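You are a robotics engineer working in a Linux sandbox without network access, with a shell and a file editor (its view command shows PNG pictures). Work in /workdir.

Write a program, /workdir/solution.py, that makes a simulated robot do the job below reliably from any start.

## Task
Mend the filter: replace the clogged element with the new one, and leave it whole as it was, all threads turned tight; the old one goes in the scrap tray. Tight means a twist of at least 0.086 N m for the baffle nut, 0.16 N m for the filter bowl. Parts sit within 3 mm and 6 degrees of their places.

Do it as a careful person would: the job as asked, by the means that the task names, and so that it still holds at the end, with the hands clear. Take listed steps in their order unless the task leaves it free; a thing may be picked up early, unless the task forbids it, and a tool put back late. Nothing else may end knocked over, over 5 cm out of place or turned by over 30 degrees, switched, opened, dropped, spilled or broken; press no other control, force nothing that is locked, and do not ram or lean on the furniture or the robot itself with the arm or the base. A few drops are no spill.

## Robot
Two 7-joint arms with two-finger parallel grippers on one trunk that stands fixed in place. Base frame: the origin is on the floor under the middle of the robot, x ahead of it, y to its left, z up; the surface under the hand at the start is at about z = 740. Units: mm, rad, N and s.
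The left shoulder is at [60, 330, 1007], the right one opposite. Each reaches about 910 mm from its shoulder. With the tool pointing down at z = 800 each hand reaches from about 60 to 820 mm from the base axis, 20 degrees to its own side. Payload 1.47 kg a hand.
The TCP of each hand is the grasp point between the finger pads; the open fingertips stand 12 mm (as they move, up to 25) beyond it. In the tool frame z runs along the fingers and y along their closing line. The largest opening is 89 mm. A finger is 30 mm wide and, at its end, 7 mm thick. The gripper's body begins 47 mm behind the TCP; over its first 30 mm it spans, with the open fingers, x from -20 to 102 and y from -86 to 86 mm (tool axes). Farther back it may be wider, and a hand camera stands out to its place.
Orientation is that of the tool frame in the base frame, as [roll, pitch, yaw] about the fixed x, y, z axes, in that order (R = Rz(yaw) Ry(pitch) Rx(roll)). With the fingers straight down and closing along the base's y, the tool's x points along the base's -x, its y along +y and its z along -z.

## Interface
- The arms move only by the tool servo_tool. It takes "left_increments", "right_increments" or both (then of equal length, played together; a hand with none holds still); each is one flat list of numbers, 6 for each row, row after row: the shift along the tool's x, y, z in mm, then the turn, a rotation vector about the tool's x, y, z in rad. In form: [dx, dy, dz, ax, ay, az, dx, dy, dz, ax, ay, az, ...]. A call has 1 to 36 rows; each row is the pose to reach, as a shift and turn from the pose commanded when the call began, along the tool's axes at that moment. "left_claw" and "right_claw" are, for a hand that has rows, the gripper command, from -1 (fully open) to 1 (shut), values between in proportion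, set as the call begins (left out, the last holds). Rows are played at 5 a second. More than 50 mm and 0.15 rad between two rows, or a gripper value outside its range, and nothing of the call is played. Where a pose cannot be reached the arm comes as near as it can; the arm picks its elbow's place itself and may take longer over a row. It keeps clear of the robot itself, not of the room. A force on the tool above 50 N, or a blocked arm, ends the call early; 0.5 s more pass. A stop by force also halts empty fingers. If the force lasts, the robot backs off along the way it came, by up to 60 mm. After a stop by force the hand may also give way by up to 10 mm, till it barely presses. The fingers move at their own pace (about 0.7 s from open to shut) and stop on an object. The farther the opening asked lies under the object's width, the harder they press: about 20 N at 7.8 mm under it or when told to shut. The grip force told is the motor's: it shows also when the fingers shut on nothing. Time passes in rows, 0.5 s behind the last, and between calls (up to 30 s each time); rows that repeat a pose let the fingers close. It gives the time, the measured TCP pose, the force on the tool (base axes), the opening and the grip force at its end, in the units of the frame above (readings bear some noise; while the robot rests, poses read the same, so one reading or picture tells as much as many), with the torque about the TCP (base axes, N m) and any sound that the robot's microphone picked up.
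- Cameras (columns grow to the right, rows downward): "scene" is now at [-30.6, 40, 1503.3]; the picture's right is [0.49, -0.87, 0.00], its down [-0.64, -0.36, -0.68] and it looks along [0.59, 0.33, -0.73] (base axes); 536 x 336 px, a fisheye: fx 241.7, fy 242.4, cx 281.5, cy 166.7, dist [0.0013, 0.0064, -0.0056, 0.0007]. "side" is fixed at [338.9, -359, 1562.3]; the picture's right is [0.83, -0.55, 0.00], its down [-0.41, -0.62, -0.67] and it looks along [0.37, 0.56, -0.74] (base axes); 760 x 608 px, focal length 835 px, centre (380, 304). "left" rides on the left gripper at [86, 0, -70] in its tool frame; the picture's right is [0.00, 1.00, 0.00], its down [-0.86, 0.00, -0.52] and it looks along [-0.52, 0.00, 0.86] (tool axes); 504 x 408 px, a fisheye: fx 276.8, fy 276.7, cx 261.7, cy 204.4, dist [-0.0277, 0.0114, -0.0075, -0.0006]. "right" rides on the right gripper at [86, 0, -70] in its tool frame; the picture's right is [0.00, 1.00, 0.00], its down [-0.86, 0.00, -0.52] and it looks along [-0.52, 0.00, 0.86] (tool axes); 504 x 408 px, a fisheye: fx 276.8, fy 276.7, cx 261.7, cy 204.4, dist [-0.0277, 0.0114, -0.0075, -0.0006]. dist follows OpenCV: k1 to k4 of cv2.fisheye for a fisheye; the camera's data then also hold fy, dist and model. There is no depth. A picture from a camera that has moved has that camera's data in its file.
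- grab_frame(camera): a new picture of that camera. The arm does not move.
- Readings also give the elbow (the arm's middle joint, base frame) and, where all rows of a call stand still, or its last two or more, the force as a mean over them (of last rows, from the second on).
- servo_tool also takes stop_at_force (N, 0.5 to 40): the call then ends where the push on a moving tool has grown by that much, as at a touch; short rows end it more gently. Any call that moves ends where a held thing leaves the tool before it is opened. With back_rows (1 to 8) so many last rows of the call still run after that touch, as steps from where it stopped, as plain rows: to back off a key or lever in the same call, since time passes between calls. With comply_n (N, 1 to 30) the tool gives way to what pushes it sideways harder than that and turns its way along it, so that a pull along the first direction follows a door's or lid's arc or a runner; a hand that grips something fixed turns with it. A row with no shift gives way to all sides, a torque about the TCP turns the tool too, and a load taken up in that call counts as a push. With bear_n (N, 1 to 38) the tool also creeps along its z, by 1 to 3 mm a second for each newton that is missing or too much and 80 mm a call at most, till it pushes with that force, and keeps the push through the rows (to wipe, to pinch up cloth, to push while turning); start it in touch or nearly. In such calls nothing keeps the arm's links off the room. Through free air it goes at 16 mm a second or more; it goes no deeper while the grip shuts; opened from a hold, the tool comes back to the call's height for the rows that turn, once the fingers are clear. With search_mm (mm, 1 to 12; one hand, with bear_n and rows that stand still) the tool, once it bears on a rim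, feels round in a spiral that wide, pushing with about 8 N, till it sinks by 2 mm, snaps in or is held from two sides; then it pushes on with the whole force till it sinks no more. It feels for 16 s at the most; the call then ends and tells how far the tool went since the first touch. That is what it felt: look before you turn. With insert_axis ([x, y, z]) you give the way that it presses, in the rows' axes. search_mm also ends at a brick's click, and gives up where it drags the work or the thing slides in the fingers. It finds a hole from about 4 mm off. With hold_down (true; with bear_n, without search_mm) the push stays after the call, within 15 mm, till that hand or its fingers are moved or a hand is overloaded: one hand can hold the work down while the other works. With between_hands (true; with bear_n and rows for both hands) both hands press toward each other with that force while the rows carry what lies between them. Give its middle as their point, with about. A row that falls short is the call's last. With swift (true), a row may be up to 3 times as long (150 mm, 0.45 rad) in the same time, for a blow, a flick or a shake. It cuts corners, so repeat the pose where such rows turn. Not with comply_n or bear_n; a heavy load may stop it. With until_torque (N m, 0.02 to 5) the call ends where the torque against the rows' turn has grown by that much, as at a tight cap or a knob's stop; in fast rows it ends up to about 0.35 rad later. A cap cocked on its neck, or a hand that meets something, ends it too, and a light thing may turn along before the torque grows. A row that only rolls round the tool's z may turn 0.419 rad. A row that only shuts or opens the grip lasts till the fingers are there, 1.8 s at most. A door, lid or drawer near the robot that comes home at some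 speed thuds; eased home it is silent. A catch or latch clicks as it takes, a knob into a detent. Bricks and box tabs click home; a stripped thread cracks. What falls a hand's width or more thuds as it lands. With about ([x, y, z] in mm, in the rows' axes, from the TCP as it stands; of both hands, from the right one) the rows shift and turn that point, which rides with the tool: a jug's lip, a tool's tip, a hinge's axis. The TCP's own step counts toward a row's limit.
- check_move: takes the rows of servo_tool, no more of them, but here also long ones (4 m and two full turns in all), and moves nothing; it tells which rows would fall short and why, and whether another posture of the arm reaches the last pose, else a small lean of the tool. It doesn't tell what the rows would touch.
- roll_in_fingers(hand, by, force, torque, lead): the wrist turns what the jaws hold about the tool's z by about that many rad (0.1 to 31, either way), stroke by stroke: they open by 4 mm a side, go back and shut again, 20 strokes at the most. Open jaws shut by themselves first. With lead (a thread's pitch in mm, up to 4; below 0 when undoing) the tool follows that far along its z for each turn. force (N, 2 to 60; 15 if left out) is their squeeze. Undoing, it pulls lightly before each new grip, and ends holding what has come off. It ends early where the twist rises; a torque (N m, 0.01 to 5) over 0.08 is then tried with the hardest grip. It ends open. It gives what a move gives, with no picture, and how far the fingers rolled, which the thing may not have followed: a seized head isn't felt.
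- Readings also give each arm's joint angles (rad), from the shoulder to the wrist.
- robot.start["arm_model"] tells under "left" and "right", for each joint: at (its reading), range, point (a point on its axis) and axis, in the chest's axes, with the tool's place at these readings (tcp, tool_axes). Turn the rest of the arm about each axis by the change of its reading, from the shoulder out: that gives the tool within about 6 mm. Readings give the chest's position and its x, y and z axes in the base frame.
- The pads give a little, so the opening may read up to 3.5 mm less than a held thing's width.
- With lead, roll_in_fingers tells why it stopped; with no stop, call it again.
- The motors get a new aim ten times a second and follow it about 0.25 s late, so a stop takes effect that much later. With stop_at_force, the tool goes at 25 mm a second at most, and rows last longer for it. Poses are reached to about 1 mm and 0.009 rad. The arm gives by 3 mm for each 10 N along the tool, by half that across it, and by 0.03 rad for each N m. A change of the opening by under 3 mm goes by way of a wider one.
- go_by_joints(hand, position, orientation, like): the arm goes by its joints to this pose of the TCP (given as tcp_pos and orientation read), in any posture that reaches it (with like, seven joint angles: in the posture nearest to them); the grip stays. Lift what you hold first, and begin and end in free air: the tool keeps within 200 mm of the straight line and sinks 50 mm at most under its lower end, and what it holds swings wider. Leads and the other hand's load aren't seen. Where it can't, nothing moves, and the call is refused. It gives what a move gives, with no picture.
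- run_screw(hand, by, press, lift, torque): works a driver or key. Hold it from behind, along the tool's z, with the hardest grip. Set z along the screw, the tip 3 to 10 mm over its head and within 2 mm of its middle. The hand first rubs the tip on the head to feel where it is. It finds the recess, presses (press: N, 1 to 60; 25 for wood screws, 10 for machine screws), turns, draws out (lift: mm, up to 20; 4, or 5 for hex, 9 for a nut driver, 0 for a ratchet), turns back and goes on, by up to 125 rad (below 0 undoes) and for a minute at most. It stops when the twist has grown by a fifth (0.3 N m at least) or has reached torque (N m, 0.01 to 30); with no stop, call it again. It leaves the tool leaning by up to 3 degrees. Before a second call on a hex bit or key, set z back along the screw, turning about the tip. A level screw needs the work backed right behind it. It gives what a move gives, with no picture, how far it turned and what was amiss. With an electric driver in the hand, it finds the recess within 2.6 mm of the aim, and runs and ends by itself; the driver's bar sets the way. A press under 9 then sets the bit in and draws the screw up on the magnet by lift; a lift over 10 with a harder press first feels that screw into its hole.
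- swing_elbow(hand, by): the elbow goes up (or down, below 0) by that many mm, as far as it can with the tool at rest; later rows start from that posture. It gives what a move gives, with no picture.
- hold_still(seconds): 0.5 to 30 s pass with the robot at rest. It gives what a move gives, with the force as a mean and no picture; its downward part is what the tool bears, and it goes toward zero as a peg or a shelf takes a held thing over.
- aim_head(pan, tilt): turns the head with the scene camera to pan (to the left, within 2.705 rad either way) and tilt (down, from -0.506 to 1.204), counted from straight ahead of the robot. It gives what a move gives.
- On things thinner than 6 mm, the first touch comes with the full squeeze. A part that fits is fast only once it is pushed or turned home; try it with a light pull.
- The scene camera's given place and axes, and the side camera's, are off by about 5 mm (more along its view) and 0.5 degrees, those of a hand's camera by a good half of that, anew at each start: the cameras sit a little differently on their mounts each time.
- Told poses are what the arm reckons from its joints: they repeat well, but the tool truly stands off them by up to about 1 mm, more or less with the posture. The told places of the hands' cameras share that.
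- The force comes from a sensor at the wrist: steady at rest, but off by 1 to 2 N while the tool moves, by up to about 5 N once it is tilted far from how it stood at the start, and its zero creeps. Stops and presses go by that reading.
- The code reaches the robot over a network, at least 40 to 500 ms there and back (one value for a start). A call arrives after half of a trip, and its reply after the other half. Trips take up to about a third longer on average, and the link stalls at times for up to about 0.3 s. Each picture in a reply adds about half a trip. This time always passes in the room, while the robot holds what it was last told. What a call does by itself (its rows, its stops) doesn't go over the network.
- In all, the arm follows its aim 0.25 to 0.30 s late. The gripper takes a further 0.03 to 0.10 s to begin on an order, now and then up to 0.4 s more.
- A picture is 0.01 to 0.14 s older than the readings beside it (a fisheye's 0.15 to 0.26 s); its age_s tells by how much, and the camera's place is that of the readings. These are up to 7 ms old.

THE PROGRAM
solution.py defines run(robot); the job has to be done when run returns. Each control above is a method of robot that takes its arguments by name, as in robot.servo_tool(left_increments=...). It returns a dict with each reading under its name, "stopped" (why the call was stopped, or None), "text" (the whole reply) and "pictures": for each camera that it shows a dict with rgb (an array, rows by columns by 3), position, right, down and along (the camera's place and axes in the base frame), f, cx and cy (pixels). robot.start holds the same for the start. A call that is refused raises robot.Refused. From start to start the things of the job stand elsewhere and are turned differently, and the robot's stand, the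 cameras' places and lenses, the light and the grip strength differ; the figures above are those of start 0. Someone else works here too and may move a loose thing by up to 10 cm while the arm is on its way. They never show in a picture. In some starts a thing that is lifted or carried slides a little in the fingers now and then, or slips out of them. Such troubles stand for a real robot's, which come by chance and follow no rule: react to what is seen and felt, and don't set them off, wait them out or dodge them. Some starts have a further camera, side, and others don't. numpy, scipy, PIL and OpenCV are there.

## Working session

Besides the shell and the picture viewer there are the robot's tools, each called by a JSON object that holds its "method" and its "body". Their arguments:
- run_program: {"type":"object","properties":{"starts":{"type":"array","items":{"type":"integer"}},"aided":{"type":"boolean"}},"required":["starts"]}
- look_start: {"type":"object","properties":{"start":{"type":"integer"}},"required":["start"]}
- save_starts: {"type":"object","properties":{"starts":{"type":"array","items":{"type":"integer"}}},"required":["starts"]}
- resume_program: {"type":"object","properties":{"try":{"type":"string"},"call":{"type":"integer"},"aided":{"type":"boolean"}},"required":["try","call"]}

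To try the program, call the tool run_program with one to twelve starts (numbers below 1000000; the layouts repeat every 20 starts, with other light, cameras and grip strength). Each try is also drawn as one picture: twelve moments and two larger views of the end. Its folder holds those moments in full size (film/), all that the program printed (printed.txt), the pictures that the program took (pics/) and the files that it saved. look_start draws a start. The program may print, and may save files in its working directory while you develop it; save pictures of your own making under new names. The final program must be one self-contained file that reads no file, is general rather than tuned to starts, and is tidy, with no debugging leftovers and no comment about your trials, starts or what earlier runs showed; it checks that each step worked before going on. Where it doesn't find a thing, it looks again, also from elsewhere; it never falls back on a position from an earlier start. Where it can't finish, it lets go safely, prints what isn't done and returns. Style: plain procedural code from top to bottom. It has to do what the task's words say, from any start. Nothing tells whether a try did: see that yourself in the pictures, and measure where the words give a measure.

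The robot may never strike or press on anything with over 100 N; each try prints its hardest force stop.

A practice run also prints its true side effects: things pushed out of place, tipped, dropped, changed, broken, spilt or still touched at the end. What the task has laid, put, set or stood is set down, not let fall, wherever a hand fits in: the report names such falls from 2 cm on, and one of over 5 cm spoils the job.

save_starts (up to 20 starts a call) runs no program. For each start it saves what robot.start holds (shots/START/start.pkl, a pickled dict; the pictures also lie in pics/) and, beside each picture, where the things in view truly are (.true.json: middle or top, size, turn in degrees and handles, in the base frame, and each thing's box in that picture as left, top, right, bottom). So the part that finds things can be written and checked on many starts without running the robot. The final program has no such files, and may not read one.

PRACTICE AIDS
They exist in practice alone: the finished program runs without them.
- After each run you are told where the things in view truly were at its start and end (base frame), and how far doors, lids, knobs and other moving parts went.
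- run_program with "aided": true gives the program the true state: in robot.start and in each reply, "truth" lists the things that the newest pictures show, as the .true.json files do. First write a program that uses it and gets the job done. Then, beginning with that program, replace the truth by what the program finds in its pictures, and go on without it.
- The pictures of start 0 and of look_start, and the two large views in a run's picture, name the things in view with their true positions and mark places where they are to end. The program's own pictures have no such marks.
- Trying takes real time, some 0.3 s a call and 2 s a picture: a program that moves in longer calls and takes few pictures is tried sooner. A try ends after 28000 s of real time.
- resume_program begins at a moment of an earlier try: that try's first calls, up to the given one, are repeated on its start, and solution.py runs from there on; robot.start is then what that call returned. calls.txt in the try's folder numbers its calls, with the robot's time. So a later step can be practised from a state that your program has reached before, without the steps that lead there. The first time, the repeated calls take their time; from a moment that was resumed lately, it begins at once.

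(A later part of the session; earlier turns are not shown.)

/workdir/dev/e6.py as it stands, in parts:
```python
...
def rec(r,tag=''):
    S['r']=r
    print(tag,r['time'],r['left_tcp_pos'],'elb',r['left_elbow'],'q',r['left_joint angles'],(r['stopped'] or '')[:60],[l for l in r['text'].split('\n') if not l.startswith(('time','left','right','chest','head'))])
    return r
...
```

```bash
cd /workdir; cat runs/007_start16/log.txt | cut -c1-400
```

```text
 0.0 [373.1, 273.7, 1109.6] elb [-16.9, 425.0, 1278.0] q [0.728, -0.583, -0.379, 2.115, -0.202, 1.576, -2.735]  []
move 2.0 [373.0, 273.8, 1109.6] elb [-16.9, 425.0, 1278.0] q [0.726, -0.583, -0.379, 2.115, -0.202, 1.576, -2.735]  []
move 4.1 [447.9, 89.4, 949.8] elb [99.9, 308.1, 1301.1] q [0.86, -0.024, -0.304, 2.119, -0.009, 1.049, -2.58]  []
swing 5.0 [447.7, 89.8, 949.7] elb [99.1, 307.9, 1300.9] q [0.86, -0.028, -0.304, 2.122, -0.009, 1.045, -2.58]  []
spin 1.00 6.3 [447.6, 89.6, 949.8] elb [99.1, 307.9, 1300.9] q [0.822, -0.026, -0.265, 2.122, -0.01, 1.045, -1.574]  []
spin 1.00 7.6 [447.9, 89.5, 949.8] elb [100.0, 307.0, 1301.0] q [0.787, -0.024, -0.23, 2.117, -0.009, 1.049, -0.578]  []
spin 1.00 8.8 [448.0, 89.9, 949.8] elb [100.0, 307.0, 1301.0] q [0.752, -0.023, -0.197, 2.117, -0.005, 1.051, 0.417]  []
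spin 1.00 10.1 [448.0, 90.1, 949.7] elb [98.9, 307.0, 1301.1] q [0.721, -0.024, -0.166, 2.119, -0.002, 1.049, 1.417]  []
spin 1.00 11.4 [448.0, 90.1, 949.6] elb [98.9, 307.0, 1301.1] q [0.688, -0.026, -0.134, 2.122, -0.002, 1.045, 2.414]  []
spin -1.00 12.7 [448.0, 90.1, 949.7] elb [98.9, 307.0, 1301.1] q [0.681, -0.024, -0.127, 2.119, 0.0, 1.049, 1.407]  []
spin -1.00 13.9 [448.0, 90.0, 949.7] elb [98.9, 307.0, 1301.1] q [0.674, -0.023, -0.119, 2.117, -0.002, 1.051, 0.41]  []
spin -1.00 15.2 [447.9, 89.9, 949.7] elb [98.9, 307.0, 1301.1] q [0.667, -0.023, -0.112, 2.119, -0.005, 1.049, -0.585]  []
spin -1.00 16.4 [447.8, 89.8, 949.6] elb [98.9, 307.0, 1301.1] q [0.661, -0.026, -0.105, 2.122, -0.005, 1.045, -1.59]  []
spin -1.00 17.7 [447.8, 89.9, 949.5] elb [97.8, 307.2, 1301.0] q [0.656, -0.028, -0.101, 2.124, -0.002, 1.044, -2.588]  []
hold 21.3 [447.8, 89.9, 949.5] elb [97.8, 307.2, 1301.0] q [0.656, -0.026, -0.101, 2.124, -0.003, 1.044, -2.583]  []
grip 89 25.0 [447.8, 89.9, 949.5] elb [97.8, 307.2, 1301.0] q [0.656, -0.026, -0.101, 2.124, -0.003, 1.044, -2.583]  []
swing 25.9 [447.8, 89.9, 949.5] elb [97.8, 307.2, 1301.0] q [0.656, -0.026, -0.101, 2.124, -0.003, 1.044, -2.583]  []
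spin 1.50 27.4 [447.8, 89.9, 949.5] elb [99.0, 306.2, 1301.0] q [0.616, -0.024, -0.059, 2.121, -0.005, 1.049, -1.082]  []
move 29.0 [340.3, 200.6, 949.4] elb [-23.2, 404.1, 1283.0] q [0.644, -0.555, -0.19, 2.592, -0.115, 1.1, -1.112]  []
move 30.3 [339.2, 199.4, 850.0] elb [20.8, 372.8, 1298.9] q [0.644, -0.365, -0.218, 2.765, -0.119, 0.744, -1.117]  []
move 31.5 [340.0, 200.5, 950.4] elb [-23.9, 403.1, 1282.9] q [0.635, -0.557, -0.18, 2.592, -0.108, 1.101, -1.115]  []
spin 1.00 32.8 [340.5, 200.7, 950.7] elb [-34.9, 376.9, 1284.9] q [0.452, -0.543, -0.017, 2.587, -0.012, 1.101, -0.197]  []
spin -1.00 34.0 [340.4, 201.0, 950.6] elb [-22.1, 404.9, 1282.9] q [0.649, -0.557, -0.194, 2.588, -0.117, 1.105, -1.108]  []
spin -1.00 35.3 [340.0, 200.8, 950.2] elb [-6.7, 434.9, 1278.1] q [0.848, -0.59, -0.372, 2.588, -0.227, 1.119, -2.007]  []
swing 36.5 [340.1, 200.7, 950.1] elb [-24.1, 404.0, 1282.9] q [0.637, -0.557, -0.183, 2.592, -0.108, 1.101, -2.114]  []
swing 37.4 [340.1, 200.8, 950.2] elb [-24.1, 404.0, 1282.9] q [0.637, -0.557, -0.185, 2.592, -0.108, 1.101, -2.114]  []
move 39.7 [550.8, -0.0, 950.4] elb [194.1, 227.0, 1252.0] q [0.691, 0.428, -0.124, 1.525, 0.056, 1.19, -2.084]  []
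spin 4.00 42.3 [550.2, 0.0, 949.3] elb [165.0, 178.1, 1239.9] q [1.157, 0.529, -0.737, 1.518, 0.368, 1.236, 1.728]  []
spin -4.00 45.0 [550.1, 0.2, 949.8] elb [192.9, 227.9, 1253.1] q [0.695, 0.422, -0.126, 1.536, 0.056, 1.183, -2.091]  []
spin 4.00 47.6 [550.0, -0.3, 950.0] elb [165.0, 176.1, 1238.9] q [1.164, 0.536, -0.749, 1.513, 0.374, 1.244, 1.728]  []
spin -4.00 50.3 [550.3, 0.4, 949.5] elb [194.0, 228.9, 1253.0] q [0.686, 0.422, -0.117, 1.538, 0.051, 1.182, -2.082]  []
gbj 51.4 [550.0, 0.1, 950.0] elb [201.8, 241.1, 1253.0] q [0.536, 0.421, 0.072, 1.536, -0.037, 1.183, -2.028]  []
dict_keys(['stopped', 'text', 'left hand would fall short', 'truth', 'pictures']) left hand would fall short: row 2 (row 2: the arm is stretched; short by 175.0 mm and 0.0 rad; no clear posture reaches the last pose from here)
dict_keys(['stopped', 'text', 'every row is in reach', 'truth', 'pictures']) every row is in reach
```

```bash
cd /workdir; cat > dev/cam.py <<'E'
import numpy as np, cv2, pickle
from PIL import Image
def proj(c,P):
    d=np.asarray(P,float)-c['position']; x=d@c['right'];y=d@c['down'];z=d@c['along']
    if 'dist' not in c: return np.stack([c['cx']+c['f']*x/z,c['cy']+c['f']*y/z],-1)
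    r=np.hypot(x,y)+1e-9; t=np.arctan2(r,z); k=c['dist']; t2=np.minimum(t,1.3)**2
    s=t*(1+t2*(k[0]+t2*(k[1]+t2*(k[2]+t2*k[3]))))/r
    return np.stack([c['cx']+c['f']*x*s,c['cy']+c['fy']*y*s],-1)
def rect(c,x0,x1,y0,y1,z,res):
    X,Y=np.meshgrid(np.arange(x0,x1,res),np.arange(y0,y1,res),indexing='ij')
    uv=proj(c,np.stack([X,Y,X*0+z],-1)).astype('f4')
    return cv2.remap(c['rgb'],uv[...,0],uv[...,1],cv2.INTER_CUBIC)
def start(s): return pickle.load(open(f'/workdir/shots/{s}/start.pkl','rb'))
E
python3 - <<'E'
import sys; sys.path.insert(0,'dev')
from cam import *
o=[]
for s in (7,16):
    im=rect(start(s)['pictures']['left'],100,1100,-400,900,740,2)
    for y in range(-400,900,100): cv2.line(im,((y+400)//2,0),((y+400)//2,500),(0,255,0),1); cv2.putText(im,str(y),((y+400)//2,12),0,.4,(255,0,0))
    for x in range(100,1100,100): cv2.line(im,(0,(x-100)//2),(650,(x-100)//2),(0,255,0),1); cv2.putText(im,str(x),(0,(x-100)//2),0,.4,(255,0,0))
    o.append(im)
sc=[cv2.resize(start(s)['pictures']['scene']['rgb'],(650,408)) for s in (14,15)]
Image.fromarray(np.vstack([np.hstack(o),np.hstack(sc)])).save('v/a.png')
for s in range(20): d=start(s); print(s,d['left_elbow'],end='; ')
E
```

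```text
0 [19.1, 387.0, 1296.1]; 1 [-29.9, 333.9, 1291.0]; 2 [-43.0, 342.0, 1285.9]; 3 [-7.1, 338.2, 1297.1]; 4 [28.9, 335.9, 1302.9]; 5 [-23.1, 344.9, 1293.0]; 6 [-10.9, 424.9, 1280.1]; 7 [35.1, 378.2, 1299.9]; 8 [-26.0, 393.8, 1285.0]; 9 [22.0, 371.0, 1299.0]; 10 [37.9, 471.1, 1267.9]; 11 [23.1, 472.0, 1266.0]; 12 [-27.9, 428.0, 1274.2]; 13 [103.0, 261.0, 1293.0]; 14 [31.1, 342.9, 1302.9]; 15 [61.9, 295.0, 1303.2]; 16 [-16.9, 425.0, 1278.0]; 17 [28.0, 463.9, 1271.0]; 18 [-22.9, 345.9, 1292.0]; 19 [-2.1, 385.1, 1293.0]; 
```

View /workdir/v/a.png

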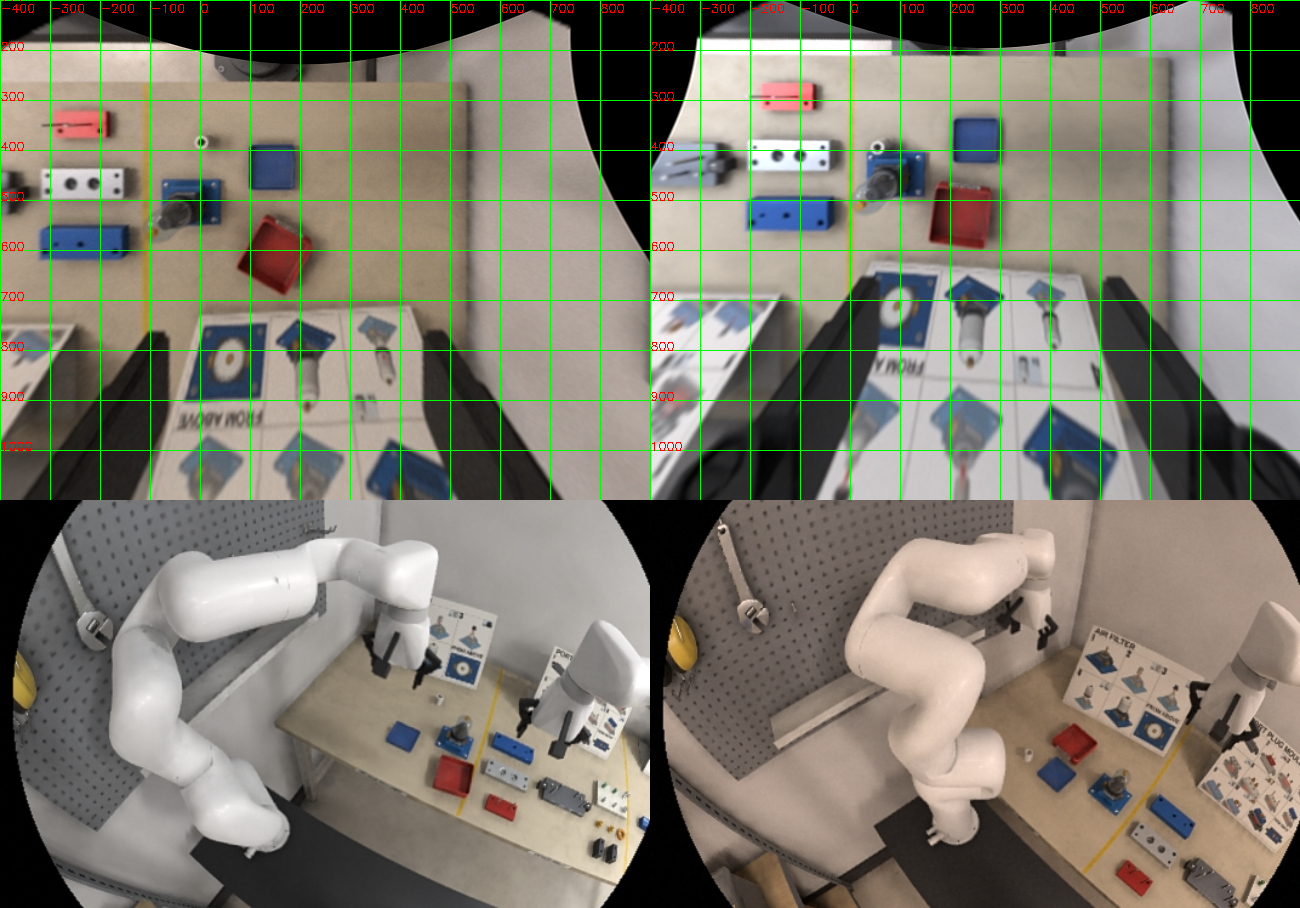

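```bash
cd /workdir; cat > dev/lib1.py <<'E'
import numpy as np, cv2, pickle, sys
from scipy.spatial.transform import Rotation as Rot
S={}; T={}
class Stop(Exception): pass
def note(r):
    for t in r.get('truth',[]):
        if 'centre' in t: T[t['name']]=t
def pose(h='left'):
    r=S['r']; return np.array(r[h+'_tcp_pos'],float),Rot.from_euler('xyz',r[h+'_orientation']).as_matrix()
def rec(r,tag='',cmd=None):
    S['r']=r; note(r); h='left'
    p,R=pose(); e=''
    if cmd is None or 'cmd' not in S: S['cmd']=(p,R)
    else:
        d=p-cmd[0]; a=Rot.from_matrix(R@cmd[1].T).as_rotvec(); e='err %s %s'%(np.round(d,1),np.round(a*1e3).astype(int))
        k=np.where(np.abs(d)>1.2,1,.25); ka=np.where(np.abs(a)>.012,1,.25)
        S['cmd']=(cmd[0]+k*d,Rot.from_rotvec(ka*a).as_matrix()@cmd[1])
    ih=''
    if S.get('held') in T:
        t=T[S['held']]; ih='IN %s %s %s'%(np.round(R.T@(np.array(t['centre'])-p)).astype(int),t['yaw'],t['tilt'])
    print(tag,'t',r['time'],'p',r[h+'_tcp_pos'],e,'F',r[h+'_contact_force'],'Mz',r[h+'_moment'][2],'w',r[h+'_width'],'g',r[h+'_grasp_force'],'j7',r[h+'_joint angles'][6],'el',np.round(r['left_elbow']).astype(int),ih,(r['stopped'] or '')[11:70])
    extra=[l for l in r['text'].split('\n') if not l.startswith(('time','left','right','chest','head','stopped in','hardest','stops so'))]
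    if extra: print('   X',extra)
    if r['stopped'] and 'changed by as' not in r['stopped'] and 'torque grew' not in r['stopped']: print('   STOP',r['stopped']); raise Stop
    return r
def down(yaw,tilt=0):
    return Rot.from_euler('z',yaw).as_matrix()@np.diag([-1.,1,-1])@Rot.from_euler('y',tilt).as_matrix()
def claw(w): return float(np.clip(1-2*w/89,-1,1))
def play(rows,tag,w=None,**kw):
    p,R=S['cmd']; l=rows[-1]
    if w is not None: kw['left_claw']=claw(w)
    return rec(S['robot'].servo_tool(left_increments=[float(x) for x in np.ravel(rows)],**kw),tag,(p+R@l[:3],R@Rot.from_rotvec(l[3:]).as_matrix()))
def move(p,R=None,step=40,w=None,tag='move',**kw):
    p0,R0=S['cmd']
    if R is None: R=R0
    d=R0.T@(np.array(p,float)-p0); a=Rot.from_matrix(R0.T@R).as_rotvec()
    n=int(min(36,max(1,np.ceil(np.linalg.norm(d)/step),np.ceil(np.linalg.norm(a)/0.14))))
    return play([np.r_[d,a]*(i+1)/n for i in range(n)],tag,w,**kw)
def grip(w,**kw): return play([np.zeros(6)],'grip %s'%w,w,**kw)
def spin(a,dz=0,rate=0.41,wait=0,w=None,**kw):
    n=int(np.ceil(abs(a)/rate-1e-6))
    return play([np.zeros(6)]*wait+[np.array([0,0,-dz,0,0,-a])*(i+1)/n for i in range(n)],'spin %.2f'%a,w,**kw)
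def up(dz,**kw): return move(S['cmd'][0]+[0,0,dz],tag='up %.1f'%dz,**kw)
def look(c='left',tag=''):
    r=S['robot'].grab_frame(camera=c); note(r)
    S.setdefault('log',[]).append(dict(tag=tag,cam=c,pic=r['pictures'][c],pose=pose(),w=S['r']['left_width'],truth=dict(T)))
    print('   T',tag,[(n[:3],[int(x) for x in t['centre']],t['tilt']) for n,t in T.items() if n.split()[-1] in ('bowl','nut','element') or n=='scrap tray'])
def xy(n): return np.array(T[n]['centre'][:2],float)
def yaw_now():
    p,R=S['cmd']; cur=np.arctan2(-R[1,0],-R[0,0]); return cur+2*np.pi*np.round((S['r']['left_joint angles'][6]+2.7-cur)/(2*np.pi))
def elbow():
    e=np.array(S['r']['left_elbow']); sh=np.array([60,330,1007.]); p,R=pose(); w=p-247*R[:,2]-sh; w[:2]*=1-76/np.linalg.norm(w[:2]); u=w/np.linalg.norm(w)
    s=np.cross(u,[0,0,1.]); s/=np.linalg.norm(s); t=np.cross(s,u); d=e-sh
    a=np.arctan2(d@s,d@t); r=np.hypot(d@s,d@t)
    if a<0.35 or a>1.0:
        print('   swivel',a); rec(S['robot'].swing_elbow(hand='left',by=float(r*t[2]*(np.cos(.6)-np.cos(a)))),'swing',S['cmd'])
def go(p,y,w=None):
    p0=S['cmd'][0]; y0=yaw_now(); p=np.array(p,float)
    n=int(max(1,np.ceil(np.linalg.norm(p-p0)/200),np.ceil(abs(y-y0)/2)))
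    for i in range(1,n+1):
        yy=y0+(y-y0)*i/n
        if abs(y-y0)>.3: spin((y-y0)/n)
        move(p0+(p-p0)*i/n,down(yy),w=w); elbow()
E
cat > dev/e7.py <<'E'
Y0,Y1=0.6,4.7
def undo(c,z,pitch,w,name,extra):
    go([*c,900],Y0,w=w+20); move([*c,z+25],down(Y0)); look(tag='pre '+name); move([*c,z],down(Y0),step=5,stop_at_force=5); S['held']=name
    for i in range(14):
        grip(0)
        if i==0:
            look(tag='held '+name)
            for k in range(4): spin(.04)
            spin(Y1-Y0-.16,dz=pitch*(Y1-Y0)/6.283)
        else: spin(Y1-Y0,dz=pitch*(Y1-Y0)/6.283)
        z+=pitch*(Y1-Y0)/6.283
        r=move([*c,z+6],down(Y1),step=1.5,stop_at_force=4)
        if not r['stopped']: break
        spin(Y0-Y1,w=w+16,wait=3); move([*c,z],down(Y0))
    move([*c,z+extra],down(Y1),step=6); look(tag='held '+name)
def put(q,z,y,name):
    zz=pose()[0][2]
    go([*q,zz],y); move([*q,z+20],down(y)); up(-30,step=2,stop_at_force=2); S['held']=None
    grip(S['r']['left_width']+22); up(60); look(tag='put '+name); move([*q,900],down(y))
def pick(name,z,w,y,zup):
    for k in range(3):
        q=xy(name); go([*q,900],y,w=w+25); look(tag='over '+name)
        if np.linalg.norm(xy(name)-q)>2: print('MOVED1',name); S['robot'].hold_still(seconds=2); look(tag='moved'); continue
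        move([*q,z+(65 if w>40 else 45)],down(y)); look(tag='near '+name)
        if np.linalg.norm(xy(name)-q)>2: print('MOVED2',name); move([*q,900]); continue
        break
    move([*q,z],down(y),step=5,stop_at_force=4); S['held']=name; grip(0); look(tag='held '+name)
    move([*q,zup],down(y),step=20)
def screw(c,z,pitch,w,name,tq):
    zz=pose()[0][2]
    go([*c,zz],Y1); move([*c,zz-3],down(Y1)); look(tag='held '+name)
    move([*c,z],down(Y1),step=3,stop_at_force=2)
    play([np.zeros(6)]*5,'bear',bear_n=3); S['cmd']=pose()
    z=pose()[0][2]
    for i in range(14):
        r=spin(Y0-Y1,dz=-pitch*(Y1-Y0)/6.283,until_torque=0.08); z-=pitch*(Y1-yaw_now())/6.283
        if r['stopped']:
            for k in range(12):
                r=spin(-0.06,rate=0.03)
                if r['left_moment'][2]>tq or (k>2 and r['left_moment'][2]<.05): break
            if r['left_moment'][2]>tq: break
        spin(Y1-yaw_now(),w=w+16,wait=3); move([*c,z],down(Y1)); grip(0)
    S['held']=None; grip(w+20); move([*c,905]); look(tag='done '+name)
def run(robot):
    so=sys.stdout; sys.stdout=open('log.txt','w'); res='DONE'
    try: job(robot)
    except Stop:
        res='STOP '+str(S['r']['stopped'])
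        look(tag='lost0'); rec(robot.hold_still(seconds=2),'hold'); look(tag='lost1')
        p,R=pose(); move([p[0],p[1],1000],w=89); look(tag='lost2'); go([S['c'][0]-30,S['c'][1]+100,1020],.3); look(tag='lost3')
        if S.get('held'):
            q=xy(S['held'])
            if np.hypot(q[0]-60,q[1]-330)<660 and q[0]<S['c'][0]+100 and q[1]<S['c'][1]+350:
                for y in (.3,1.5,2.7): go([*q,900],y); look(tag='lost4')
    finally:
        pickle.dump(S['log'],open('log.pkl','wb')); sys.stdout.close(); sys.stdout=so; print(res)
def job(robot):
    S['robot']=robot; rec(robot.start)
    c=S['c']=xy('filter bowl')
    p,R=pose('right'); d=R.T@(np.array([330,-330,1080])-p); robot.servo_tool(right_increments=[float(x) for i in range(8) for x in (*(d*(i+1)/8),0,0,0)])
    rec(robot.go_by_joints(hand='left',position=[450,150,1080],orientation=[np.pi,0,.3-np.pi],like=[2.0,0.5,-1.6,1.85,0.5,1.4,-2.6]),'gbj'); look(tag='survey')
    go([c[0]-20,c[1]+200,1020],0.3); look(tag='survey')
    go([*c,1000],0.3); look(tag='survey')
    go([*c,1000],2.7); look(tag='survey')
    print('CARD',T.get('leaflet'))
    for y in (Y1,3.3,2.0,Y0): go([*c,900],y); look(tag='cal')
    obst=[(xy(n),r) for n,r in [('filter bowl',80),('new element',15),('scrap tray',78)]]+[(c+[-70,160],50)]
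    spots=[]
    for k in range(2):
        cand=[c+[a,b] for a in range(-180,0,10) for b in range(-60,330,10)]
        cand=[q for q in cand if all(np.linalg.norm(q-o)>r+60 for o,r in obst)]
        q=min(cand,key=lambda q:np.linalg.norm(q-c)); spots.append(q); obst.append((q,80))
    def lost(n):
        if S['r']['left_width']<10: print('LOST',n); raise Stop
    undo(c,835,3,51,'filter bowl',68); lost('bowl'); put(spots[1],791,1.57,'filter bowl')
    undo(c,848.5,1,23,'baffle nut',35); lost('nut'); put(spots[0],770.5,1.57,'baffle nut')
    go([*c,900],1.57,w=45); move([*c,850]); look(tag='pre old'); move([*c,824],down(1.57),step=4,stop_at_force=4); S['held']='clogged element'; grip(0)
    up(65,step=6); look(tag='held old'); lost('old')
    q=xy('scrap tray'); go([*q,889],0.3); look(tag='tray')
    if np.linalg.norm(xy('scrap tray')-q)>2: print('MOVED tray')
    put(xy('scrap tray'),784,0.3,'clogged element')
    e=xy('new element')-c
    y=1.57 if e[1]<50 or abs(e[0])>60 else 0.3
    pick('new element',780,25,y,895); go([*c,895],y); move([*c,885],down(y)); look(tag='held new'); lost('new')
    move([*c,820],down(y),step=3,stop_at_force=2); play([np.zeros(6)]*5,'bear',bear_n=3); S['cmd']=pose(); S['held']=None
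    grip(45); move([*c,870]); look(tag='seated'); move([*c,900])
    pick('baffle nut',770.5,23,1.57,885); screw(c,848,1,23,'baffle nut',.14)
    pick('filter bowl',791,51,1.57,915); screw(c,835,3,51,'filter bowl',.25)
E
cat dev/lib1.py dev/e7.py > solution.py
```

```text
(no output)
```

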